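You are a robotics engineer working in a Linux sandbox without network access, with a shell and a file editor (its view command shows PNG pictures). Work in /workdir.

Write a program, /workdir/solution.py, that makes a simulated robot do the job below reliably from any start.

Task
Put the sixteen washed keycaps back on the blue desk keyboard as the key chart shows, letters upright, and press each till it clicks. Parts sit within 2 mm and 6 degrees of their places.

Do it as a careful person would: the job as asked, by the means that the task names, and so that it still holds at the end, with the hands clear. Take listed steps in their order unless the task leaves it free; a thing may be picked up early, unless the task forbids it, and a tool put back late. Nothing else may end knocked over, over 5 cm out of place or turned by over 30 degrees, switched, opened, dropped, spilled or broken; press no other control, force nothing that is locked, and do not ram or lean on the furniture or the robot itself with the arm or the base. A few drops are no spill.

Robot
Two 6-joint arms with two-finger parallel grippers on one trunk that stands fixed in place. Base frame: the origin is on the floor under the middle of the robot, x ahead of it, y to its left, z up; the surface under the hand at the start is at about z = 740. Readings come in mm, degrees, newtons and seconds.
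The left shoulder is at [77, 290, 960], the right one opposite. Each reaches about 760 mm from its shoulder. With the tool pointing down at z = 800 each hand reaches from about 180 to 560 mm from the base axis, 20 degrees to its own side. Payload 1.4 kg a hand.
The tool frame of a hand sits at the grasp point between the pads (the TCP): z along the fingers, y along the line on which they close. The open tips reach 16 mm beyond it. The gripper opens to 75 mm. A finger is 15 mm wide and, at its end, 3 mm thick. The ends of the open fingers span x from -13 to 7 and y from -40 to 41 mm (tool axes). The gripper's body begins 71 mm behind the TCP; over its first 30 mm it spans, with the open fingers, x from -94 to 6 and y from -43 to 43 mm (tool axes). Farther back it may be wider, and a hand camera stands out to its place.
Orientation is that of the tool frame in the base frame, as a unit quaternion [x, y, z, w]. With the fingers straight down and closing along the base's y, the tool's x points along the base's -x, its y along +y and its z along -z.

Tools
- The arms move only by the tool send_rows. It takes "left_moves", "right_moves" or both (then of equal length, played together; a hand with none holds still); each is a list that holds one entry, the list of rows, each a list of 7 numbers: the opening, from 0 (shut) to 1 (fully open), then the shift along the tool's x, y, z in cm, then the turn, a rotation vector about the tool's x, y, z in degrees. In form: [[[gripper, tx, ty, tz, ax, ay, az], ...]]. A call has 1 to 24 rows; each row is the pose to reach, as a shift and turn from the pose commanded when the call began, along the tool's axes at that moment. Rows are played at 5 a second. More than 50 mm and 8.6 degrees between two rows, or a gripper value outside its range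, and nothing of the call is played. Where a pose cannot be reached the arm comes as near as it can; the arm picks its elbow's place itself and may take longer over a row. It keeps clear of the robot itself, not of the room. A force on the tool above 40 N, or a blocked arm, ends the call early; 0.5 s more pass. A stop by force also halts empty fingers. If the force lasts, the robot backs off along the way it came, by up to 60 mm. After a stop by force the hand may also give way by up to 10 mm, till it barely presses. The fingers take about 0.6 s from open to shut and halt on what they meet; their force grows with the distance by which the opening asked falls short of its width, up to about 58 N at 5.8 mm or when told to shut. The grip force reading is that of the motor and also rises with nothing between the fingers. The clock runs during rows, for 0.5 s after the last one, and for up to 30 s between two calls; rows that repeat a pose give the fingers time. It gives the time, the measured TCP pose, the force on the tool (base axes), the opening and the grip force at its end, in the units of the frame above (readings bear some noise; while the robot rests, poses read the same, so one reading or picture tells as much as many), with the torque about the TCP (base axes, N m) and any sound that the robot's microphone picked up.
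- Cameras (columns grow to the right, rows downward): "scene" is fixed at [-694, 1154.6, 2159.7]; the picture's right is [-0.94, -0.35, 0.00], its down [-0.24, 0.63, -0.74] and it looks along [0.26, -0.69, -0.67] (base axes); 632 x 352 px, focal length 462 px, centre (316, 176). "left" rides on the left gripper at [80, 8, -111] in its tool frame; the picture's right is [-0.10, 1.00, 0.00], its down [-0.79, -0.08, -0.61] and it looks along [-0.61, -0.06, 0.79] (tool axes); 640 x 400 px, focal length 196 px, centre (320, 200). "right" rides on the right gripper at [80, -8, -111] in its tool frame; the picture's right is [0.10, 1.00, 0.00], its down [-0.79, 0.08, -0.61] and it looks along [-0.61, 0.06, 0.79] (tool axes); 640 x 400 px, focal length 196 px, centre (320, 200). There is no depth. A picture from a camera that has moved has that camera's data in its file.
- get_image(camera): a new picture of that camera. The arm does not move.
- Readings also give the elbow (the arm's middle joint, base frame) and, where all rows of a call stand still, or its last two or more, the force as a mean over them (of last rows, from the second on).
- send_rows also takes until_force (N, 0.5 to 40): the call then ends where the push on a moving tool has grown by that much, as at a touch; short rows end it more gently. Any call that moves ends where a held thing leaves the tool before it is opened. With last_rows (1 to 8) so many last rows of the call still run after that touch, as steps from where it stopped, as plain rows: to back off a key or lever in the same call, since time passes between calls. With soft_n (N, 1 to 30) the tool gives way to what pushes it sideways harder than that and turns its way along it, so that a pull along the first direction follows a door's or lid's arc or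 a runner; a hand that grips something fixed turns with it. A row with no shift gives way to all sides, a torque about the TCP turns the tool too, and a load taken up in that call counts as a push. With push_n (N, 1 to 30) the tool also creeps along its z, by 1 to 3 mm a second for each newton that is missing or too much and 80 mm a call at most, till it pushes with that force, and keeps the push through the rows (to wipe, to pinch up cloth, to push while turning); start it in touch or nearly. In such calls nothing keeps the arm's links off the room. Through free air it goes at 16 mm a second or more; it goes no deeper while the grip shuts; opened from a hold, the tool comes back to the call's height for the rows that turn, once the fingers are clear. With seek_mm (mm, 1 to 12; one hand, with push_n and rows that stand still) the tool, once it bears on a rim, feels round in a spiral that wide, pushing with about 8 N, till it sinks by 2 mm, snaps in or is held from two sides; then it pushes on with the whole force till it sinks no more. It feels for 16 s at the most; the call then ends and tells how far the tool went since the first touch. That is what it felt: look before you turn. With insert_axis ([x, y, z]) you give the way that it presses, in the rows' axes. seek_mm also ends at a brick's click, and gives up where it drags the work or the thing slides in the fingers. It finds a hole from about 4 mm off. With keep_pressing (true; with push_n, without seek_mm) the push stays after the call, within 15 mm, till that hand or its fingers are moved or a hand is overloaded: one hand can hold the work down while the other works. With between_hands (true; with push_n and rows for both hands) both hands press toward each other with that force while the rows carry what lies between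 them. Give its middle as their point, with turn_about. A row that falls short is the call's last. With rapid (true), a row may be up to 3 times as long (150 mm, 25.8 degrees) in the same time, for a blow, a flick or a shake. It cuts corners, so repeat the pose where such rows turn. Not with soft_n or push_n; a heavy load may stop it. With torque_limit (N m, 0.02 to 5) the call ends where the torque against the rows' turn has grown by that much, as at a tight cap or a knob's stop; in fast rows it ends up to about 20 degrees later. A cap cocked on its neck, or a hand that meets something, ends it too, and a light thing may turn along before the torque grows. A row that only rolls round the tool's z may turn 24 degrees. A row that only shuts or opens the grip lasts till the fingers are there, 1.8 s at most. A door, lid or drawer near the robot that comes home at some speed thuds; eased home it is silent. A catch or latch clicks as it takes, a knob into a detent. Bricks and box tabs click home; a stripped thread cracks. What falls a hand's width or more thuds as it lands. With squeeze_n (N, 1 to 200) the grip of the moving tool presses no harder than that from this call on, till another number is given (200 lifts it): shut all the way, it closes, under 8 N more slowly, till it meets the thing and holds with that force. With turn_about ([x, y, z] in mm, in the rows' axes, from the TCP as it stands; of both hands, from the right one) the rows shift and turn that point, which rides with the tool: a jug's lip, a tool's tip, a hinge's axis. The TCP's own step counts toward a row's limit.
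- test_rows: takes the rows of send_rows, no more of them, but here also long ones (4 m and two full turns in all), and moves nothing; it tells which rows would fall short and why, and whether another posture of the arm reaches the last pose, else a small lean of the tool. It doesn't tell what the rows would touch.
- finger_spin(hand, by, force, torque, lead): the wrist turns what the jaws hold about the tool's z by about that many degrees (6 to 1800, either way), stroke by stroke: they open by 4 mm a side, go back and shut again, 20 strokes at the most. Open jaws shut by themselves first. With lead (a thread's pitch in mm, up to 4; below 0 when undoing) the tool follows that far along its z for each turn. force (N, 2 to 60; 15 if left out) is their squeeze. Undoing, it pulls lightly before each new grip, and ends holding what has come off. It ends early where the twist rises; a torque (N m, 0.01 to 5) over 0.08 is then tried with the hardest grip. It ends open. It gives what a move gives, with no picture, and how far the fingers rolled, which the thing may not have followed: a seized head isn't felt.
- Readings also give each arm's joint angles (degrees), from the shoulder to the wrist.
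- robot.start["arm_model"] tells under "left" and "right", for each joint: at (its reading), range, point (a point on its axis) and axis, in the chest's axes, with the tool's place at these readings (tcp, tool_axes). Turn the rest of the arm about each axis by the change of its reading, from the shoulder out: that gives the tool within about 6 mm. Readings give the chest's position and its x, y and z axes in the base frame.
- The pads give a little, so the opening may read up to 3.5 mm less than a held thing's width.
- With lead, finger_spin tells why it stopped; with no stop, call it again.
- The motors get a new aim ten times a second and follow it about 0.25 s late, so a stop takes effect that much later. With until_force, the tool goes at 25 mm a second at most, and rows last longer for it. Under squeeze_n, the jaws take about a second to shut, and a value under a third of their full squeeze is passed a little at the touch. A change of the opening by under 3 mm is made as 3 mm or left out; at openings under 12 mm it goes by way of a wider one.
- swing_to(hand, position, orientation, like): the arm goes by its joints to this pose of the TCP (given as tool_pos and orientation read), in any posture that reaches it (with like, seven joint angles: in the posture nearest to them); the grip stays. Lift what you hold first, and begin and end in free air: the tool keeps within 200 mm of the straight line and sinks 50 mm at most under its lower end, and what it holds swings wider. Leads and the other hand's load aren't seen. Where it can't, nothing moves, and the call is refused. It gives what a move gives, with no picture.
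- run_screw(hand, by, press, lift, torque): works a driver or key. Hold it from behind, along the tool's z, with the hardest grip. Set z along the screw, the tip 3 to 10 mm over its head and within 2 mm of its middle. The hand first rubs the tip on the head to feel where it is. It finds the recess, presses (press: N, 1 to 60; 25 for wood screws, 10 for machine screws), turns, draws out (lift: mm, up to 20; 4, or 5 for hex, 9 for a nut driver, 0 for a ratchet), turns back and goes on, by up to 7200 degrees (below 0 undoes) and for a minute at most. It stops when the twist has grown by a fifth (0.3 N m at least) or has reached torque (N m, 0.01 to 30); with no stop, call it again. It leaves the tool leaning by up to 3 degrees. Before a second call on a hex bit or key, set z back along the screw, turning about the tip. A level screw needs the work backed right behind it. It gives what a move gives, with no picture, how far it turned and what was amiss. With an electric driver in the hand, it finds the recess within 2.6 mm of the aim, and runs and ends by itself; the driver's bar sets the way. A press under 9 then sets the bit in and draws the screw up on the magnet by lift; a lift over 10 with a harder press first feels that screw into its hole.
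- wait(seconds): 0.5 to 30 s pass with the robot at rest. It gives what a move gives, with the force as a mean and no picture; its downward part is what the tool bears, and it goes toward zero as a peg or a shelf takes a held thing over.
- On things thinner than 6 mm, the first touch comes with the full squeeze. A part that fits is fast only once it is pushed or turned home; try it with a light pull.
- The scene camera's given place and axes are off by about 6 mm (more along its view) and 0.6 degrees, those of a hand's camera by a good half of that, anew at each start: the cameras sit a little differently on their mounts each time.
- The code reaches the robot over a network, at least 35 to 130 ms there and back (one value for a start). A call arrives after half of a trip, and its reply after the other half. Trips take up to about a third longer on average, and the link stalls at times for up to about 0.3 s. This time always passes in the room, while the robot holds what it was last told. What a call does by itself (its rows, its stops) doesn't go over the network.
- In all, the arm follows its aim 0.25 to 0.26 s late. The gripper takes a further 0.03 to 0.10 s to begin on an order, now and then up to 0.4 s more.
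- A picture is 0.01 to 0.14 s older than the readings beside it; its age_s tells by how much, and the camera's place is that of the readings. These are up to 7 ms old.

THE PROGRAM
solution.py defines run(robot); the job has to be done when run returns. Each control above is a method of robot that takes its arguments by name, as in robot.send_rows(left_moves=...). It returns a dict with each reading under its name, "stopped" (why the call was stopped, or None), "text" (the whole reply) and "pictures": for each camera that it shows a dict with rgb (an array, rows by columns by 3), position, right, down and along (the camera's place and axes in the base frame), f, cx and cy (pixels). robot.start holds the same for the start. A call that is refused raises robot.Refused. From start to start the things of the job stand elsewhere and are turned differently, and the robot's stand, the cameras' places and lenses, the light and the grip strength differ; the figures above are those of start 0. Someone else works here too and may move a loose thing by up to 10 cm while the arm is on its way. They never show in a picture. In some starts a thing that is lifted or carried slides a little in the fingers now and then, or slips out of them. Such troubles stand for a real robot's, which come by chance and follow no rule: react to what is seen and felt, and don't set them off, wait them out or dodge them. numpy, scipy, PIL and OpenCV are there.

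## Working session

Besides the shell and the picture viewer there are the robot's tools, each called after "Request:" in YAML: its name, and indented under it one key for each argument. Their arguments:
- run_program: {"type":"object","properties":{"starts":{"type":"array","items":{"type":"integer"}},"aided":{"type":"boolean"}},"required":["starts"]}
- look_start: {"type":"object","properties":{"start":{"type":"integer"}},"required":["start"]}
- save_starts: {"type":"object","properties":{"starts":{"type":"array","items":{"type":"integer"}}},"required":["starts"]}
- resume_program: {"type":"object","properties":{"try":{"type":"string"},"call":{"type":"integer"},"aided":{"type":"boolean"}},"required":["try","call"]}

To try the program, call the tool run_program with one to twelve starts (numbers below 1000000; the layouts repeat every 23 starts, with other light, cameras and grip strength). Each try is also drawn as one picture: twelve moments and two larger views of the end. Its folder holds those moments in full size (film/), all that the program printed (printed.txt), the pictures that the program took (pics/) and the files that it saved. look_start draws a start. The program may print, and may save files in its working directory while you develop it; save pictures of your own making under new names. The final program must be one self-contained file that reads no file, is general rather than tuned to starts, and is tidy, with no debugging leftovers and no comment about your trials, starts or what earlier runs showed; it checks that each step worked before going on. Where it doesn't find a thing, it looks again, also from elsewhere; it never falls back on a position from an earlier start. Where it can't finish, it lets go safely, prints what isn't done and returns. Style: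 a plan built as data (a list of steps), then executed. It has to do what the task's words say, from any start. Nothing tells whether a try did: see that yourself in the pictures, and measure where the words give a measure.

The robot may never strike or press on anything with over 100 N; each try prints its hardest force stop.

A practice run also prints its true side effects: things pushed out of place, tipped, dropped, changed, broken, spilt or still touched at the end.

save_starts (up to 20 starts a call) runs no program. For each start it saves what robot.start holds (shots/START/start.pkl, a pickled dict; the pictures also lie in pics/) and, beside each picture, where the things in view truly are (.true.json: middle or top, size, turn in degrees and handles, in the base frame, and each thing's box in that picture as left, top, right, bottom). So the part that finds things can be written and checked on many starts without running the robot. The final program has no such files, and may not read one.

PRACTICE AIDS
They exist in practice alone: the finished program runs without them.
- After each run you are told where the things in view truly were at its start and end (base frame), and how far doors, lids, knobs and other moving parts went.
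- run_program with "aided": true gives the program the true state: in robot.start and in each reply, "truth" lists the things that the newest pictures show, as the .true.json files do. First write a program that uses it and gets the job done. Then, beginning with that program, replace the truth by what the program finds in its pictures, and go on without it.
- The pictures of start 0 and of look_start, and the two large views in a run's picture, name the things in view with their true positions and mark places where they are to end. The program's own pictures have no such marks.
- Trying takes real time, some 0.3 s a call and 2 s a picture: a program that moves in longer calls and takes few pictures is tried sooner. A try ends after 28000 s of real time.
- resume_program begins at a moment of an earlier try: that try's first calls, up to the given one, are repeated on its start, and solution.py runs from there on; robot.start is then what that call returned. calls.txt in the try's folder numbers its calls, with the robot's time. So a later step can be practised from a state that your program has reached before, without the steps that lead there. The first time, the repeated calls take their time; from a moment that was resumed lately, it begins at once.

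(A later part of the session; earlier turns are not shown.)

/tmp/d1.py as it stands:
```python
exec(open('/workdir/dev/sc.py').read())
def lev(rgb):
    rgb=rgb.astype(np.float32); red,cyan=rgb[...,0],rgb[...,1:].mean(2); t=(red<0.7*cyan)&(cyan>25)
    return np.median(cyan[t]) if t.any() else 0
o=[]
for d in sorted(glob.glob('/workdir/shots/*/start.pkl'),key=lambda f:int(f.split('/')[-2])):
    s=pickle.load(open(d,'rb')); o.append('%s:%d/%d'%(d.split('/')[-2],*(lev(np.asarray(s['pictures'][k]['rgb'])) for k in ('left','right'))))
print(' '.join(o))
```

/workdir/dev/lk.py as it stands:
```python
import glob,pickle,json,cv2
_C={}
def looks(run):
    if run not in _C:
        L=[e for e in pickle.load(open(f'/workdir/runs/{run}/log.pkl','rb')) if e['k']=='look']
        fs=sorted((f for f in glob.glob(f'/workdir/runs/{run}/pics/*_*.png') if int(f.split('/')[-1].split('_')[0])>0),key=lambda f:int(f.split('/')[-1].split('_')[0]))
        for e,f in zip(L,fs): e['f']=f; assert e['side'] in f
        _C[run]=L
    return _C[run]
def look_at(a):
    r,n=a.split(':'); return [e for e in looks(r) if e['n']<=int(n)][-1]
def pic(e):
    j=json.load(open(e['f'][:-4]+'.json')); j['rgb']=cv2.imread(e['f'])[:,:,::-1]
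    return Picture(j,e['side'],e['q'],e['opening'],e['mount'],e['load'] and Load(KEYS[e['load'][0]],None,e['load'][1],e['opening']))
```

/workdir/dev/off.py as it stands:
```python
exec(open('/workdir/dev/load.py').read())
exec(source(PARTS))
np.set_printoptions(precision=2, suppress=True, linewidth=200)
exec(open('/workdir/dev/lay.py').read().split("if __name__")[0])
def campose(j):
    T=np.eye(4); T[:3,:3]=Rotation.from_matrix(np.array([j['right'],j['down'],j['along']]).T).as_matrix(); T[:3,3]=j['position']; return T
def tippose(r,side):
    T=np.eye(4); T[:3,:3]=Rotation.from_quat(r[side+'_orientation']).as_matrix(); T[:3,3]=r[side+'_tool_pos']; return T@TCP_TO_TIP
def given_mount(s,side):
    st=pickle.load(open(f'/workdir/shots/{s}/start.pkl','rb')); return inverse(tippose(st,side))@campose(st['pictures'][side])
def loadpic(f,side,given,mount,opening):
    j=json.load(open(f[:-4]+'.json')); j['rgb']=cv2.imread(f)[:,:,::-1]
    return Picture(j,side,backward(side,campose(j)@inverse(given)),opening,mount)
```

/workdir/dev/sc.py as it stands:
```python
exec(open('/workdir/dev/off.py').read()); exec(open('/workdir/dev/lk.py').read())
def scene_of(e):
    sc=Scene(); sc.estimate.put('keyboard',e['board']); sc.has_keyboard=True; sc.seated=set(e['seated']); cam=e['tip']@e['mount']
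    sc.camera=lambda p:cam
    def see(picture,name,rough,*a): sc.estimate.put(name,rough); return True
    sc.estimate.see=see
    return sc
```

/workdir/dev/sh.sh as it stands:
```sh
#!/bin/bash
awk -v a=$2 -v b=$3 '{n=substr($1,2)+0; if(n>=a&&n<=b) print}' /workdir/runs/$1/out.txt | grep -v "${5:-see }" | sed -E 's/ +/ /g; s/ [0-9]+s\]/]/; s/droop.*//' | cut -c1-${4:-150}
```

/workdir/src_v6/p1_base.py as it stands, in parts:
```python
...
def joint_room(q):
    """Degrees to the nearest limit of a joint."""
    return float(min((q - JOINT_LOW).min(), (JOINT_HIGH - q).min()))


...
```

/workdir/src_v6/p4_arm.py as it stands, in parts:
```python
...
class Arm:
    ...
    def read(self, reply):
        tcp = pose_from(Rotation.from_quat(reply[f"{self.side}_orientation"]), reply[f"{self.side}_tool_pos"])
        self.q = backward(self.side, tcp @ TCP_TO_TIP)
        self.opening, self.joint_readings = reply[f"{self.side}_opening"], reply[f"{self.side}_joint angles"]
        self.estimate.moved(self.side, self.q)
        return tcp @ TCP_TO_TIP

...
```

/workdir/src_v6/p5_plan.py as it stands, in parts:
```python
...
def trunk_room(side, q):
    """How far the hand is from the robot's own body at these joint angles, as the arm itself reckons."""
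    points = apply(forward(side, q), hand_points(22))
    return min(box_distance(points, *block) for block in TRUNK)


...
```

Request:
save_starts:
  starts: [5051,5052,5053,5054,5055,5056,5057,5058,5059,5060,5061,5062,5063,5064,5065,5066,5067,5069,5070,5071]

```text
shots/5051: start.pkl, pics/000_scene.true.json, pics/000_right.true.json, pics/000_left.true.json
shots/5052: start.pkl, pics/000_scene.true.json, pics/000_right.true.json, pics/000_left.true.json
shots/5053: start.pkl, pics/000_scene.true.json, pics/000_right.true.json, pics/000_left.true.json
shots/5054: start.pkl, pics/000_scene.true.json, pics/000_right.true.json, pics/000_left.true.json
shots/5055: start.pkl, pics/000_scene.true.json, pics/000_right.true.json, pics/000_left.true.json
shots/5056: start.pkl, pics/000_scene.true.json, pics/000_right.true.json, pics/000_left.true.json
shots/5057: start.pkl, pics/000_scene.true.json, pics/000_right.true.json, pics/000_left.true.json
shots/5058: start.pkl, pics/000_scene.true.json, pics/000_right.true.json, pics/000_left.true.json
shots/5059: start.pkl, pics/000_scene.true.json, pics/000_right.true.json, pics/000_left.true.json
shots/5060: start.pkl, pics/000_scene.true.json, pics/000_right.true.json, pics/000_left.true.json
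shots/5061: start.pkl, pics/000_scene.true.json, pics/000_right.true.json, pics/000_left.true.json
shots/5062: start.pkl, pics/000_scene.true.json, pics/000_right.true.json, pics/000_left.true.json
shots/5063: start.pkl, pics/000_scene.true.json, pics/000_right.true.json, pics/000_left.true.json
shots/5064: start.pkl, pics/000_scene.true.json, pics/000_right.true.json, pics/000_left.true.json
shots/5065: start.pkl, pics/000_scene.true.json, pics/000_right.true.json, pics/000_left.true.json
shots/5066: start.pkl, pics/000_scene.true.json, pics/000_right.true.json, pics/000_left.true.json
shots/5067: start.pkl, pics/000_scene.true.json, pics/000_right.true.json, pics/000_left.true.json
shots/5069: start.pkl, pics/000_scene.true.json, pics/000_right.true.json, pics/000_left.true.json
shots/5070: start.pkl, pics/000_scene.true.json, pics/000_right.true.json, pics/000_left.true.json
shots/5071: start.pkl, pics/000_scene.true.json, pics/000_right.true.json, pics/000_left.true.json
```

```bash
cd /workdir; python3 /tmp/d1.py | tr ' ' '\n' | awk -F'[:/]' '{n++; if ($2>120||$3>120||$2<62||$3<62||$1%23==8) printf "%s(L%d) ",$0,$1%23} END{print n}'
```

```text
8:89/84(L8) 31:249/87(L8) 54:255/107(L8) 77:74/94(L8) 100:88/76(L8) 5022:84/86(L8) 5028:78/131(L14) 5045:105/91(L8) 5068:82/90(L8) 5091:81/78(L8) 5114:79/91(L8) 5137:99/82(L8) 5160:82/88(L8) 5183:75/98(L8) 106
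```

```bash
cd /workdir; bash dev/sh.sh 045_start24 460 495 190 | cut -c1-190 | head -24; echo; bash dev/sh.sh 045_start26 425 460 190 | head -16;  python3 - <<'E'
exec(open('/workdir/dev/sc.py').read())
for a in ('045_start24:490','045_start26:455'):
    e=look_at(a); print(e['n'],e['q'].round(),e['tip'][:3,3].round(),e['tip'][:3,2].round(2),round(trunk_room(e['side'],e['q'])),round(joint_room(e['q'])))
E
```

```text
[460] == seat R inf
[460] move 3.6 insert left p27 s0 w18 stem
[461] pick R left p27 s0 w18 [199. 97. 740.] -129 tilt 0
[465] ! ["left hand out of reach, approached as far as the arm can: row 1 (row 1: the arm would meet the robot's body; short by 11.0 mm and 0.0 degrees)"]
[466] ! ["left hand out of reach, approached as far as the arm can: row 1 (row 1: the arm would meet the robot's body; short by 13.0 mm and 0.0 degrees)"]
[467] ! ["left hand out of reach, approached as far as the arm can: row 1 (row 1: the arm would meet the robot's body; short by 3.0 mm and 0.0 degrees)"]
[468] ! ["left hand out of reach, approached as far as the arm can: row 2 (row 2: the arm would meet the robot's body; short by 7.0 mm and 3.0 degrees)"]
[469] ! ["left hand out of reach, approached as far as the arm can: row 2 (row 2: the arm would meet the robot's body; short by 6.0 mm and 3.0 degrees)"]
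[470] ! ["left hand out of reach, approached as far as the arm can: row 2 (row 2: the arm would meet the robot's body; short by 6.0 mm and 3.0 degrees)"]
[470] settle False [ 1.27 -3.11 17.32] 
[472] ! ["left hand out of reach, approached as far as the arm can: row 2 (row 2: the arm would meet the robot's body; short by 5.0 mm and 3.0 degrees)"]
[473] ! ["left hand out of reach, approached as far as the arm can: row 2 (row 2: the arm would meet the robot's body; short by 6.0 mm and 3.0 degrees)"]
[474] ! ["left hand out of reach, approached as far as the arm can: row 2 (row 2: the arm would meet the robot's body; short by 5.0 mm and 3.0 degrees)"]
[475] ! ["left hand out of reach, approached as far as the arm can: row 2 (row 2: the arm would meet the robot's body; short by 5.0 mm and 3.0 degrees)"]
[476] ! ["left hand out of reach, approached as far as the arm can: row 2 (row 2: the arm would meet the robot's body; short by 5.0 mm and 3.0 degrees)"]
[477] ! ["left hand out of reach, approached as far as the arm can: row 2 (row 2: the arm would meet the robot's body; short by 5.0 mm and 3.0 degrees)"]
[477] settle False [ 1.09 -2.89 17.02] 
[479] ! ["left hand out of reach, approached as far as the arm can: row 2 (row 2: the arm would meet the robot's body; short by 5.0 mm and 3.0 degrees)"]
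[480] ! ["left hand out of reach, approached as far as the arm can: row 2 (row 2: the arm would meet the robot's body; short by 5.0 mm and 3.0 degrees)"]
[481] ! ["left hand out of reach, approached as far as the arm can: row 2 (row 2: the arm would meet the robot's body; short by 5.0 mm and 3.0 degrees)"]
[482] ! ["left hand out of reach, approached as far as the arm can: row 2 (row 2: the arm would meet the robot's body; short by 5.0 mm and 3.0 degrees)"]
[483] ! ["left hand out of reach, approached as far as the arm can: row 2 (row 2: the arm would meet the robot's body; short by 4.0 mm and 3.0 degrees)"]
[484] ! ["left hand out of reach, approached as far as the arm can: row 2 (row 2: the arm would meet the robot's body; short by 5.0 mm and 3.0 degrees)"]
[484] settle False [ 0.94 -2.62 16.87] 

[425] == seat M 3.5
[425] move 4.7 insert left p33 s0 w18 stem
[425] == seat 3 3.5
[425] move 2.6 insert left p20 s0 w18 stem
[425] pick 3 left p20 s0 w18 [209. -52. 740.] -116 tilt 0
[429] ! ["left hand out of reach, approached as far as the arm can: row 1 (row 1: the arm would meet the robot's body; short by 13.0 mm and 0.0 degrees)"]
[430] ! ["left hand out of reach, approached as far as the arm can: row 1 (row 1: the arm would meet the robot's body; short by 12.0 mm and 0.0 degrees)"]
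[431] ! ["left hand out of reach, approached as far as the arm can: row 1 (row 1: the arm would meet the robot's body; short by 5.0 mm and 0.0 degrees)"]
[432] ! ["left hand out of reach, approached as far as the arm can: row 1 (row 1: the arm would meet the robot's body; short by 4.0 mm and 0.0 degrees)"]
[433] ! ["left hand out of reach, approached as far as the arm can: row 2 (row 2: the arm would meet the robot's body; short by 9.0 mm and 2.0 degrees)"]
[434] ! ["left hand out of reach, approached as far as the arm can: row 2 (row 2: the arm would meet the robot's body; short by 8.0 mm and 2.0 degrees)"]
[434] settle False [ 2.46 -3.33 21.1 ] 
[436] ! ["left hand out of reach, approached as far as the arm can: row 2 (row 2: the arm would meet the robot's body; short by 9.0 mm and 2.0 degrees)"]
[437] ! ["left hand out of reach, approached as far as the arm can: row 2 (row 2: the arm would meet the robot's body; short by 8.0 mm and 2.0 degrees)"]
[438] ! ["left hand out of reach, approached as far as the arm can: row 2 (row 2: the arm would meet the robot's body; short by 9.0 mm and 2.0 degrees)"]
[439] ! ["left hand out of reach, approached as far as the arm can: row 2 (row 2: the arm would meet the robot's body; short by 8.0 mm and 2.0 degrees)"]
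485 [ 46.  12. 138.  26.  63. -82.] [197.  91. 779.] [-0.28 -0.35 -0.89] 14 36
449 [ 65.  31. 108.  26.  72. -51.] [210. -59. 782.] [-0.14 -0.31 -0.94] 15 62
```

```bash
cd /workdir; bash dev/sh.sh 045_start27 432 575 200 "see \|settle True\|feel\|load \|shut" | cut -c1-200 | sed 's/hand out of reach, approached as far as the arm can//' | head -48; tail -12 runs/045_start27/out.txt | cut -c1-250
```

```text
[432] == seat 7 3.5
[432] move 4.9 carry right p43 s0 w18 ([390.0, -60.0, 740.0], 0)
[432] == seat Tab inf
[432] move 11.2 carry right p12 s0 w18 ([330.0, -120.0, 740.0], 0)
[432] pick Tab right p12 s0 w18 [ 416. -391. 740.] 55 tilt 0
[441] grip 14.9 [-0.72 -0.01 -1.05 -0.11 -0.22 -0. ]
[442] set down [ 330. -120. 740.] 55
[449] move 8.0 insert left p-27 s0 w18 stem
[450] pick Tab left p-27 s0 w18 [ 330. -120. 740.] 55 tilt 0
[459] grip 14.2 [ 0.4 0.01 -0.59 0.06 0.08 -0. ]
[460] insert
[461] ! ["left : row 9 (row 9: the arm would meet the robot's body; short by 8.0 mm and 1.0 degrees)"]
[462] X line_up Trouble the hand can no longer reach the stem
[462] set down [360. -60. 740.] 55
[463] anchor True
[471] move 10.0 insert left p-27 s0 w18 stem
[471] pick Tab left p-27 s0 w18 [360. -60. 740.] 55 tilt 0
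[480] grip 14.6 [-1.04 -0.02 0.29 -0.1 0.16 0. ]
[481] insert
[482] ! ["left : row 9 (row 9: the arm would meet the robot's body; short by 4.0 mm and 0.0 degrees)"]
[484] ! ["left : row 1 (row 1: the arm would meet the robot's body; short by 9.0 mm and 0.0 degrees)"]
[485] ! ["left : row 1 (row 1: the arm would meet the robot's body; short by 8.0 mm and 0.0 degrees)"]
[486] ! ["left : row 1 (row 1: the arm would meet the robot's body; short by 6.0 mm and 0.0 degrees)"]
[486] settle False [ 5.36 -1.25 9.85] 
[488] ! ["left : row 1 (row 1: the arm would meet the robot's body; short by 3.0 mm and 0.0 degrees)"]
[489] ! ["left : row 2 (row 2: the arm would meet the robot's body; short by 11.0 mm and 3.0 degrees)"]
[490] ! ["left : row 2 (row 2: the arm would meet the robot's body; short by 10.0 mm and 3.0 degrees)"]
[490] settle False [ 5.77 -1.41 9.92] 
[492] ! ["left : row 6 (row 6: the arm would meet the robot's body; short by 6.0 mm and 1.0 degrees)"]
[493] ! ["left : row 4 (row 4: the arm would meet the robot's body; short by 9.0 mm and 2.0 degrees)"]
[494] ! ["left : row 3 (row 3: the arm would meet the robot's body; short by 17.0 mm and 4.0 degrees)"]
[494] settle False [3.92 0.11 5.57] 
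[496] ! ["left : row 2 (row 2: the arm would meet the robot's body; short by 10.0 mm and 3.0 degrees)"]
[497] ! ["left : row 7 (row 7: the arm would meet the robot's body; short by 4.0 mm and 1.0 degrees)"]
[498] settle False [ 4.05 -0.76 2.9 ] 
[502] settle False [ 4.45 -0.05 2. ] 
[504] ! ["left : row 4 (row 4: the arm would meet the robot's body; short by 14.0 mm and 4.0 degrees)"]
[506] settle False [ 5.63 -1.76 9.29] 
[510] settle False [6.05 0.27 6.88] 
[511] X line_up Trouble the hand does not come to rest over the stem
[512] anchor True
[513] set down [ 330. -120. 740.] 55
[522] move 11.8 insert left p-20 s0 w18 stem
[522] pick Tab left p-20 s0 w18 [ 330. -120. 740.] 55 tilt 0
[534] grip 13.9 None
[541] grip 14.8 [ 0.11 -0.04 0.73 -0.28 0.07 0. ]
[542] insert
[542] X line_up Trouble the hand can no longer reach the stem
[1030 2339s]     load [0. 0.] 14.0
[1030 2339s]     see keyboard 3 True tip change [-1.56  0.95 -0.41] 0.26 deg
[1034 2353s]     settle False [ 1.98  0.71 -0.08] droop [10.    4.14  0.07]
[1035 2356s]    ! ['heard: snap']
[1035 2356s]     push 6 off [ 0.91  1.59 -1.  ] F [0.4, -1.7, 6.9] open 13.9 True
[1036 2360s]   OK Tab
[1037 2361s]     release 13.9 -> 16.9 
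[1039 2365s]     anchor True
[1040 2366s]    ! ["left hand out of reach, approached as far as the arm can: row 2 (row 2: the arm would meet the robot's body; short by 10.0 mm and 0.0 degrees)"]
[1042 2368s]     anchor True
[1043 2369s]    ! ["left hand out of reach, approached as far as the arm can: row 1 (row 1: the arm would meet the robot's body; short by 32.0 mm and 0.0 degrees)"]
[1043 2369s] done real 1414 missing []
```

```bash
cd /workdir; wc -l src/*.py; cat src/p1_base.py
```

```text
  348 src/p1_base.py
  357 src/p2_vision.py
  244 src/p3_scene.py
  164 src/p4_arm.py
  335 src/p5_plan.py
  428 src/p6_job.py
 1876 total
"""Put the sixteen washed keycaps back on the keyboard and press each till it clicks.

The hand cameras find the keyboard and read the loose caps. A Kalman filter learns from every
picture how far each arm truly lies from its readings. Each cap is gripped by two side faces,
carried low to its stem and pushed down till it clicks.

Units are mm, degrees and newtons; a pose is a 4 x 4 matrix. A hand's pose is that of its tip, the
middle of the fingers' ends. A cap's frame lies in its open base, x along the legend and z up.
"""
import base64
import contextlib
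import itertools
import math
from collections import namedtuple

import cv2
import numpy as np
from scipy.ndimage import map_coordinates
from scipy.spatial.transform import Rotation
from scipy.special import ndtr

# ---------------------------------------------------------------- the keyboard and its caps

TABLE = 740.0
KEY_TOPS = 766.0
KEY_PITCH = 19.05
BOARD_HALF = (149.0, 54.0)
KEYS_HALF = (143, 48)
CAP_HEIGHT = 11.0
CAP_TAPER = 2.3
CAP_WALL = 1.3

CHART = (
    "Esc 1 2 3 4 5 6 7 8 9 0 - = Back:2",
    "Tab:1.5 Q W E R T Y U I O P [ ] \\:1.5",
    "Caps:1.75 A S D F G H J K L ; ' Enter:2.25",
    "Shift:2.25 Z X C V B N M , . / RShift:2.75",
    "Ctrl:1.25 Fn:1.25 Alt:1.25 Space:6.25 RAlt:1.25 RFn:1.25 Menu:1.25 RCtrl:1.25",
)
WASHED = "Space Tab Back Enter W R Y P D G K C B M 3 7".split()

# All legends as they lie on the keyboard: a one-bit PNG of SHEET_SCALE pixels a millimetre.
SHEET_SCALE = 3
SHEET_PNG = """
@SHEET@
"""

Key = namedtuple("Key", "name x y half colour legend")


def read_chart():
    """Each key's place on the keyboard, half length, colour and legend."""
    png = np.frombuffer(base64.b64decode(SHEET_PNG), np.uint8)
    sheet = cv2.imdecode(png, cv2.IMREAD_GRAYSCALE).astype(np.float32) / 255
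    sheet = cv2.GaussianBlur(sheet, (0, 0), 0.45 * SHEET_SCALE)
    keys = {}
    for row, line in enumerate(CHART):
        left = -7.5
        for word in line.split():
            name, _, units = word.partition(":")
            units = float(units or 1)
            x, y = (left + units / 2) * KEY_PITCH, (2 - row) * KEY_PITCH
            half = (units * KEY_PITCH - 1.05) / 2
            colour = "orange" if name in ("Esc", "Enter") else "cream" if units in (1, 6.25) else "grey"
            size = (2 * round(SHEET_SCALE * min(half - 3.5, 12.5)) + 1, 11 * SHEET_SCALE)
            centre = ((sheet.shape[1] - 1) / 2 + x * SHEET_SCALE, (sheet.shape[0] - 1) / 2 - y * SHEET_SCALE)
            legend = None if name == "Space" else cv2.getRectSubPix(sheet, size, centre)
            keys[name] = Key(name, x, y, half, colour, legend)
            left += units
    return keys


KEYS = read_chart()


def is_bar(key):
    """Whether this is the space bar, which is blank and too long to be gripped by its ends."""
    return key.legend is None


class Trouble(Exception):
    """A step did not work."""


class KeyboardGone(Trouble):
    """The keyboard does not show where it should."""


# ---------------------------------------------------------------- geometry

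def nudge(v):
    """The pose of a shift v[:3] and a rotation vector v[3:]."""
    T = np.eye(4)
    T[:3, :3] = cv2.Rodrigues(np.radians(v[3:]))[0]
    T[:3, 3] = v[:3]
    return T


def shift(x=0.0, y=0.0, z=0.0):
    T = np.eye(4)
    T[:3, 3] = x, y, z
    return T


def turn(axis, angle):
    i, j = {"x": (1, 2), "y": (2, 0), "z": (0, 1)}[axis]
    c, s = math.cos(math.radians(angle)), math.sin(math.radians(angle))
    T = np.eye(4)
    T[i, i], T[i, j], T[j, i], T[j, j] = c, -s, s, c
    return T


def level(x, y, z, yaw):
    return shift(x, y, z) @ turn("z", yaw)


def inverse(T):
    U = np.eye(4)
    U[:3, :3] = T[:3, :3].T
    U[:3, 3] = -T[:3, 3] @ T[:3, :3]
    return U


def apply(T, points):
    return np.asarray(points, float) @ T[:3, :3].T + T[:3, 3]


def between(A, B):
    """The shift and rotation vector that lead from pose A to pose B, in A's axes."""
    T = inverse(A) @ B
    return np.r_[T[:3, 3], np.degrees(cv2.Rodrigues(T[:3, :3])[0].ravel())]


def heading(T):
    return math.degrees(math.atan2(T[1, 0], T[0, 0]))


def length(v):
    return float(np.linalg.norm(v))


def first(option):
    return option[0]


def cheapest(options, count):
    """Of options that begin with their cost, so many of the cheapest that are possible at all."""
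    return sorted((option for option in options if option[0] < math.inf), key=first)[:count]


def box(xs, ys, zs):
    return np.array(list(itertools.product(xs, ys, zs)), float)


def cap_corners(key, margin=0.0):
    """The four corners of the cap's base, then those of its top."""
    ring = np.array([(-1, -1), (1, -1), (1, 1), (-1, 1)])
    base = np.array([key.half, 9.0]) + margin
    return np.r_[np.c_[ring * base, np.zeros(4)], np.c_[ring * (base - CAP_TAPER), np.full(4, CAP_HEIGHT)]]


def jacobian(function, x, step):
    value = function(x)
    columns = [(function(x + d) - value) / d.sum() for d in np.eye(len(x)) * step]
    return value, np.array(columns).T


def robust_fit(residuals, spread, rounds=8):
    """The parameters, expected within `spread` of zero, that make the residuals small.

    The residuals are in units of their noise; large ones count less. Also gives their mean cost.
    """
    spread = np.asarray(spread, float)
    x = np.zeros(len(spread))
    for _ in range(rounds):
        r, J = jacobian(residuals, x, 0.03)
        weighted = J.T / (1 + (r / 2) ** 2)
        step = np.linalg.solve(weighted @ J + np.diag(spread ** -2), weighted @ r + x / spread ** 2)
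        x -= step / max(1.0, np.abs(step[:3]).max() / 8)
        if np.abs(step).max() < 0.03:
            break
    return x, float(np.log1p((residuals(x) / 2) ** 2).mean())


# ---------------------------------------------------------------- the arms' kinematics

SIDES = {"left": 1, "right": -1}
DOWN = turn("y", 180)
TCP_TO_TIP = shift(2, 0, 16)
WRIST_TO_TIP = shift(44, 0, 166.3) @ TCP_TO_TIP
SHOULDER = {side: np.array([60.0, 300.0 * sign, 960.0]) for side, sign in SIDES.items()}
SHOULDER_OFFSET, UPPER_ARM, FOREARM, WRIST = 20.0, 264.0, math.hypot(245, 60), 74.0
STRAIGHT_ELBOW = math.degrees(math.atan2(60, 245))
JOINT_LOW = np.array([-148, -88, STRAIGHT_ELBOW, -88, 2, -118])
JOINT_HIGH = np.array([173, 118, 175, 88, 178, 118])


def link_angles(q):
    """Upper arm and forearm from straight up, the wrist from straight down, in radians."""
    return math.radians(q[1]), math.radians(q[1] + q[2] - STRAIGHT_ELBOW), math.radians(q[1] + q[2] + q[3] - 180)


def forward(side, q):
    """The tip's pose at these six joint angles."""
    sign = SIDES[side]
    upper, fore, wrist = link_angles(q)
    out = SHOULDER_OFFSET + UPPER_ARM * math.sin(upper) + FOREARM * math.sin(fore) - WRIST * math.sin(wrist)
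    up = UPPER_ARM * math.cos(upper) + FOREARM * math.cos(fore) - WRIST * math.cos(wrist)
    return (level(*SHOULDER[side], -sign * q[0]) @ shift(out, 0, up) @ turn("y", math.degrees(wrist))
            @ turn("x", sign * (q[4] - 90)) @ turn("z", sign * q[5]) @ DOWN @ WRIST_TO_TIP)


def backward(side, T):
    """The joint angles for this pose of the tip; out of reach, the elbow comes out straight."""
    sign = SIDES[side]
    x, y, z = T[:3, 3] - T[:3, :3] @ WRIST_TO_TIP[:3, 3] - SHOULDER[side]
    swing = math.degrees(math.atan2(y, x))
    M = turn("z", -swing) @ T @ DOWN
    wrist = math.atan2(M[0, 2], M[2, 2])
    out = math.hypot(x, y) - SHOULDER_OFFSET + WRIST * math.sin(wrist)
    up = z + WRIST * math.cos(wrist)
    cosine = (out ** 2 + up ** 2 - UPPER_ARM ** 2 - FOREARM ** 2) / (2 * UPPER_ARM * FOREARM)
    bend = math.acos(max(-1.0, min(1.0, cosine)))
    upper = math.degrees(math.atan2(out, up) - math.atan2(FOREARM * math.sin(bend), UPPER_ARM + FOREARM * math.cos(bend)))
    elbow = math.degrees(bend) + STRAIGHT_ELBOW
    return np.array([-sign * swing, upper, elbow, math.degrees(wrist) + 180 - upper - elbow,
                     90 - sign * math.degrees(math.asin(max(-1.0, min(1.0, M[1, 2])))),
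                     sign * math.degrees(math.atan2(M[1, 0], M[1, 1]))])


def joint_room(q):
    """Degrees to the nearest limit of a joint."""
    return float(min((q - JOINT_LOW).min(), (JOINT_HIGH - q).min()))


# ---------------------------------------------------------------- where arms and things truly are

class Estimate:
    """A Kalman filter over both arms' errors and the places of the keyboard and the caps.

    An arm's errors are its joints' offsets, their sag, a shift of its base, a shift of its hand, and
    a remainder that holds only near the present posture. A thing has x, y and a turn about z.
    """

    ARM_SPREAD = np.array([2, 2, 2, 2, 2, 2] + [1, 1, 1] + [6, 6, 6, 0.2, 0.2, 0.2]
                          + [1, 1, 1, 0.4, 0.4, 0.4] + [0.8, 0.8, 0.8, 0.15, 0.15, 0.15])
    REMAINDER = slice(21, 27)

    def __init__(self):
        sizes = dict.fromkeys(SIDES, len(self.ARM_SPREAD)) | dict.fromkeys(["keyboard", *WASHED], 3)
        ends = np.cumsum(list(sizes.values()))
        self.index = {name: np.arange(end - size, end) for (name, size), end in zip(sizes.items(), ends)}
        self.x = np.zeros(ends[-1])
        self.P = np.diag(np.r_[self.ARM_SPREAD, self.ARM_SPREAD, np.ones(3 + 3 * len(WASHED))] ** 2)
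        self.placed = {}
        self.fallen = set()
        self.posture = {}

    @staticmethod
    def joint_errors(q, errors):
        upper, fore, wrist = map(math.sin, link_angles(q))
        return errors[:6] + np.r_[0, errors[6:9] * (upper + fore - 1.2, fore - 0.8, -2 * wrist), 0, 0]

    def tip(self, side, q, errors=None):
        """Where the tip truly is at these joint readings."""
        e = self.x[self.index[side]] if errors is None else errors
        return nudge(e[9:15]) @ forward(side, q + self.joint_errors(q, e)) @ nudge(e[15:21] + e[self.REMAINDER])

    def joints(self, side, T):
        """The joint readings at which the tip truly is at this pose."""
        e = self.x[self.index[side]]
        q = backward(side, inverse(nudge(e[9:15])) @ T @ inverse(nudge(e[15:21] + e[self.REMAINDER])))
        return q - self.joint_errors(q - e[:6], e)

    def pose(self, name, offset=None):
        x, y, yaw = self.x[self.index[name]] if offset is None else offset
        T = turn("z", yaw) @ self.placed[name]
        T[:3, 3] = self.placed[name][:3, 3] + (x, y, 0)
        return T

    def put(self, name, T, spread=30.0):
        """Forget where the thing was; it is now at about this pose."""
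        i = self.index[name]
        self.placed[name] = T
        self.x[i] = self.P[i, :] = self.P[:, i] = 0
        self.loosen(name, spread)

    def lose(self, name, T):
        """The thing has fallen from about this pose."""
        self.put(name, shift(*T[:2, 3], TABLE))
        self.fallen.add(name)

    def loosen(self, name, spread):
        i = self.index[name]
        self.P[i, i] += np.array([1, 1, 0.25]) * spread ** 2

    def moved(self, side, q):
        """The remainder of an arm's error fades as its posture changes."""
        keep = 0.98 * math.exp(-length(q - self.posture.get(side, q)) / 40)
        i = self.index[side][self.REMAINDER]
        self.x[i] *= keep
        self.P[i, :] *= keep
        self.P[:, i] *= keep
        self.P[i, i] += (1 - keep ** 2) * self.ARM_SPREAD[self.REMAINDER] ** 2
        self.posture[side] = q

    def update(self, index, residuals, gate=math.inf):
        """Take in residuals, in units of their noise, unless they surprise by more than `gate`."""
        before = x = self.x[index]
        for _ in range(4):
            r, J = jacobian(residuals, x, 0.01)
            innovation = J @ (x - before) - r
            cross = self.P[:, index] @ J.T
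            S = J @ cross[index] + np.eye(len(r))
            weights = np.linalg.solve(S, innovation)
            x = before + cross[index] @ weights
        if (x - before) @ J.T @ weights > gate:
            return False
        self.x += cross @ weights
        self.P -= cross @ np.linalg.solve(S, cross.T)
        self.P = (self.P + self.P.T) / 2
        return True

    def feel(self, side, q, point, height):
        """Take in that this point of the hand is at this height."""
        self.update(self.index[side], lambda e: (apply(self.tip(side, q, e), [point])[:, 2] - height) / 0.6, gate=30)

    def see(self, picture, name, rough, points, pixels, noise):
        """Take in that these points of a thing show at these pixels.

        If that cannot be where the thing was, it has been moved to about the pose `rough`.
        """
        def residuals(x):
            camera = self.tip(picture.side, picture.q, x[:-3]) @ picture.mount
            return (picture.project(inverse(camera) @ self.pose(name, x[-3:]), points) - pixels).ravel() / noise

        index = np.r_[self.index[picture.side], self.index[name]]
        if name in self.placed:
            change = between(self.pose(name), rough)
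            if length(change[:3]) < 70 and length(change[3:]) < 20 and self.update(index, residuals, gate=30):
                return True
        kept = self.x.copy(), self.P.copy(), dict(self.placed)
        self.put(name, rough)
        if self.update(index, residuals, gate=60):
            return True
        self.x, self.P, self.placed = kept
        return False
```

```bash
cd /workdir; cat src/p4_arm.py
```

```text
# ---------------------------------------------------------------- moving an arm

FULL_OPENING = 75.0
STIFFNESS = np.array([80, 80, 80, 15, 10, 10])  # N m a radian
DITHER = np.array([0.45, 1.0, -0.75, 0.65, 0.7, 0.65])  # about each joint's play under friction
USUAL_DROOP = np.array([0.0, 0.0, -1.5])

Load = namedtuple("Load", "key grasp pose opening")  # pose: the cap's, in the tip's frame


def pose_from(rotation, position):
    T = np.eye(4)
    T[:3, :3], T[:3, 3] = rotation.as_matrix(), position
    return T


def pushing(side, q, force):
    """The joint angles to command for an arm that is held at q to push down with this force."""
    _, J = jacobian(lambda angles: forward(side, angles)[2:3, 3], q, 0.01)
    return q - force * J[0] * math.degrees(1) ** 2 / 1000 / STIFFNESS


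class Arm:
    """One arm with its gripper and camera."""

    def __init__(self, robot, side, estimate):
        self.robot, self.side, self.estimate = robot, side, estimate
        self.command = self.read(robot.start)
        self.asked_opening = self.opening
        self.command_known = True
        self.droop = USUAL_DROOP
        self.load = None
        self.clicked = False
        self.parked = False
        data = robot.start["pictures"][side]
        axes = Rotation.from_matrix(np.array([data["right"], data["down"], data["along"]]).T)
        self.mount = inverse(self.command) @ pose_from(axes, data["position"])

    def read(self, reply):
        tcp = pose_from(Rotation.from_quat(reply[f"{self.side}_orientation"]), reply[f"{self.side}_tool_pos"])
        self.q = backward(self.side, tcp @ TCP_TO_TIP)
        self.opening, self.joint_readings = reply[f"{self.side}_opening"], reply[f"{self.side}_joint angles"]
        self.estimate.moved(self.side, self.q)
        return tcp @ TCP_TO_TIP

    def tip(self):
        return self.estimate.tip(self.side, self.q)

    def look(self):
        data = self.robot.get_image(camera=self.side)["pictures"][self.side]
        return Picture(data, self.side, self.q, self.opening, self.mount, self.load)

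    def rows(self, postures):
        """The rows that lead from the commanded pose through these joint angles."""
        start = self.command @ inverse(TCP_TO_TIP)
        steps = (between(start, forward(self.side, q) @ inverse(TCP_TO_TIP)) for q in postures)
        grip = min(self.asked_opening / FULL_OPENING, 1.0)
        return {f"{self.side}_moves": [[[grip, *map(float, v[:3] / 10), *map(float, v[3:])] for v in steps]]}

    def play(self, postures, **options):
        """Pass through these joint angles, with rows between those that lie far apart."""
        path, last = [], backward(self.side, self.command)
        for q in postures:
            step = between(forward(self.side, last), forward(self.side, q))
            count = math.ceil(max(length(step[:3]) / 42, length(step[3:]) / 7.5, np.abs(q - last).max() / 12, 1))
            path += [last + (q - last) * (i + 1) / count for i in range(count)]
            last = q
        self.parked = False
        try:
            reply = self.robot.send_rows(**self.rows(path[:24]), **options)
        except self.robot.Refused as refusal:
            raise Trouble(f"a move was refused: {refusal}") from refusal
        measured, text, end = self.read(reply), reply["text"], forward(self.side, path[:24][-1])
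        self.clicked |= "snap" in text or "click" in text
        stopped = reply["stopped"] or "is now the measured one" in text
        self.command = measured if stopped else end
        self.command_known &= not (stopped or "out of reach" in text)
        if self.load and ("left the tool" in text or self.opening < 8):
            self.estimate.lose(self.load.key.name, self.tip() @ self.load.pose)
            self.load = None
            raise Trouble("it slipped from the fingers")
        if stopped or ("out of reach" in text and length(between(measured, end)[:3]) > 50):
            raise Trouble(reply["stopped"] or "the arm could not go there")
        if path[24:]:
            self.play(path[24:], **options)

    def anchor(self):
        """In free air, command the present pose anew: after a stop, the pose commanded is not known well."""
        tcp = forward(self.side, self.q) @ inverse(TCP_TO_TIP)
        with contextlib.suppress(self.robot.Refused):
            self.read(self.robot.swing_to(hand=self.side, position=tcp[:3, 3].tolist(), like=list(self.joint_readings),
                                          orientation=Rotation.from_matrix(tcp[:3, :3]).as_quat().tolist()))
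            self.command, self.command_known, self.droop = tcp @ TCP_TO_TIP, True, USUAL_DROOP

    def set_opening(self, opening, **options):
        self.asked_opening = opening
        self.play([backward(self.side, self.command)] * 3, **options)

    def shut(self, squeeze):
        """Shut the fingers and give them time to come to rest."""
        self.set_opening(0, squeeze_n=squeeze)
        self.set_opening(0)

    def aim(self, T):
        """The joint angles to command for the tip to come to this pose."""
        return np.clip(self.estimate.joints(self.side, shift(*-self.droop) @ T), JOINT_LOW + 2, JOINT_HIGH - 1)

    def aimed(self, q):
        """The pose to which the tip comes when these joint angles are commanded."""
        return shift(*self.droop) @ self.estimate.tip(self.side, q)

    def route(self, T, height, step=40.0):
        """Joint angles that lead up to `height`, over, and down to the pose T."""
        def raised(pose):
            return shift(z=max(0.0, height - pose[2, 3])) @ pose

        def straight(A, B):
            count = math.ceil(length(B[:3, 3] - A[:3, 3]) / step)
            return [self.aim(shift(*(A[:3, 3] - B[:3, 3]) * (1 - (i + 1) / count)) @ B) for i in range(count)]

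        start = self.aimed(backward(self.side, self.command))
        begin, end = self.aim(raised(start)), self.aim(raised(T))
        span = between(raised(start), raised(T))
        count = math.ceil(max(length(span[:3]) / step, np.abs(end - begin).max() / 7, 1))
        over = []
        for i in range(1, count + 1):
            q = begin + (end - begin) * i / count
            pose = self.aimed(q)
            wanted = raised(start)[2, 3] + (raised(T)[2, 3] - raised(start)[2, 3]) * i / count
            levelled = self.aim(shift(z=wanted - pose[2, 3]) @ pose)
            over.append(levelled if joint_room(levelled) > 3 else q)
        return straight(start, raised(start)) + over + straight(raised(T), T)

    def travel(self, T, height=0.0, step=40.0):
        if not self.command_known and self.tip()[2, 3] > KEY_TOPS + 12:
            self.anchor()
        self.play(self.route(T, height, step))

    def rise(self, height, step=10.0):
        """Straight up to this height, if the tip is below it."""
        if self.tip()[2, 3] < height - 3:
            self.travel(shift(z=height - self.tip()[2, 3]) @ self.tip(), step=step)

    def shake(self, q, amplitude=1.9, **options):
        """Command these joint angles with a fading dither, so that friction does not hold the joints back."""
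        swings = [q + DITHER * (-1) ** i * a for i, a in enumerate(np.linspace(amplitude, 0.4, 12))]
        self.play([q, *swings, q], **options)

    def settle(self, T, tolerance, tries, point=(0, 0, 0)):
        """Bring a point of the hand to where it is at pose T, within this tolerance (level, vertical)."""
        for _ in range(tries):
            self.shake(self.aim(T))
            miss = apply(self.tip(), point) - apply(T, point)
            gain = np.interp(self.q[2], (50, 70), (0.25, 0.7 if length(miss) > 3 else 0.35))  # a straight arm scatters
            self.droop = np.clip(self.droop + gain * miss, -10, 10)
            if length(miss[:2]) < tolerance[0] and abs(miss[2]) < tolerance[1]:
                return True
        return False

    def push(self, T, force, **options):
        """Push straight down on what holds the tip at pose T."""
        self.shake(pushing(self.side, self.aim(T), force), 1.3, **options)
```

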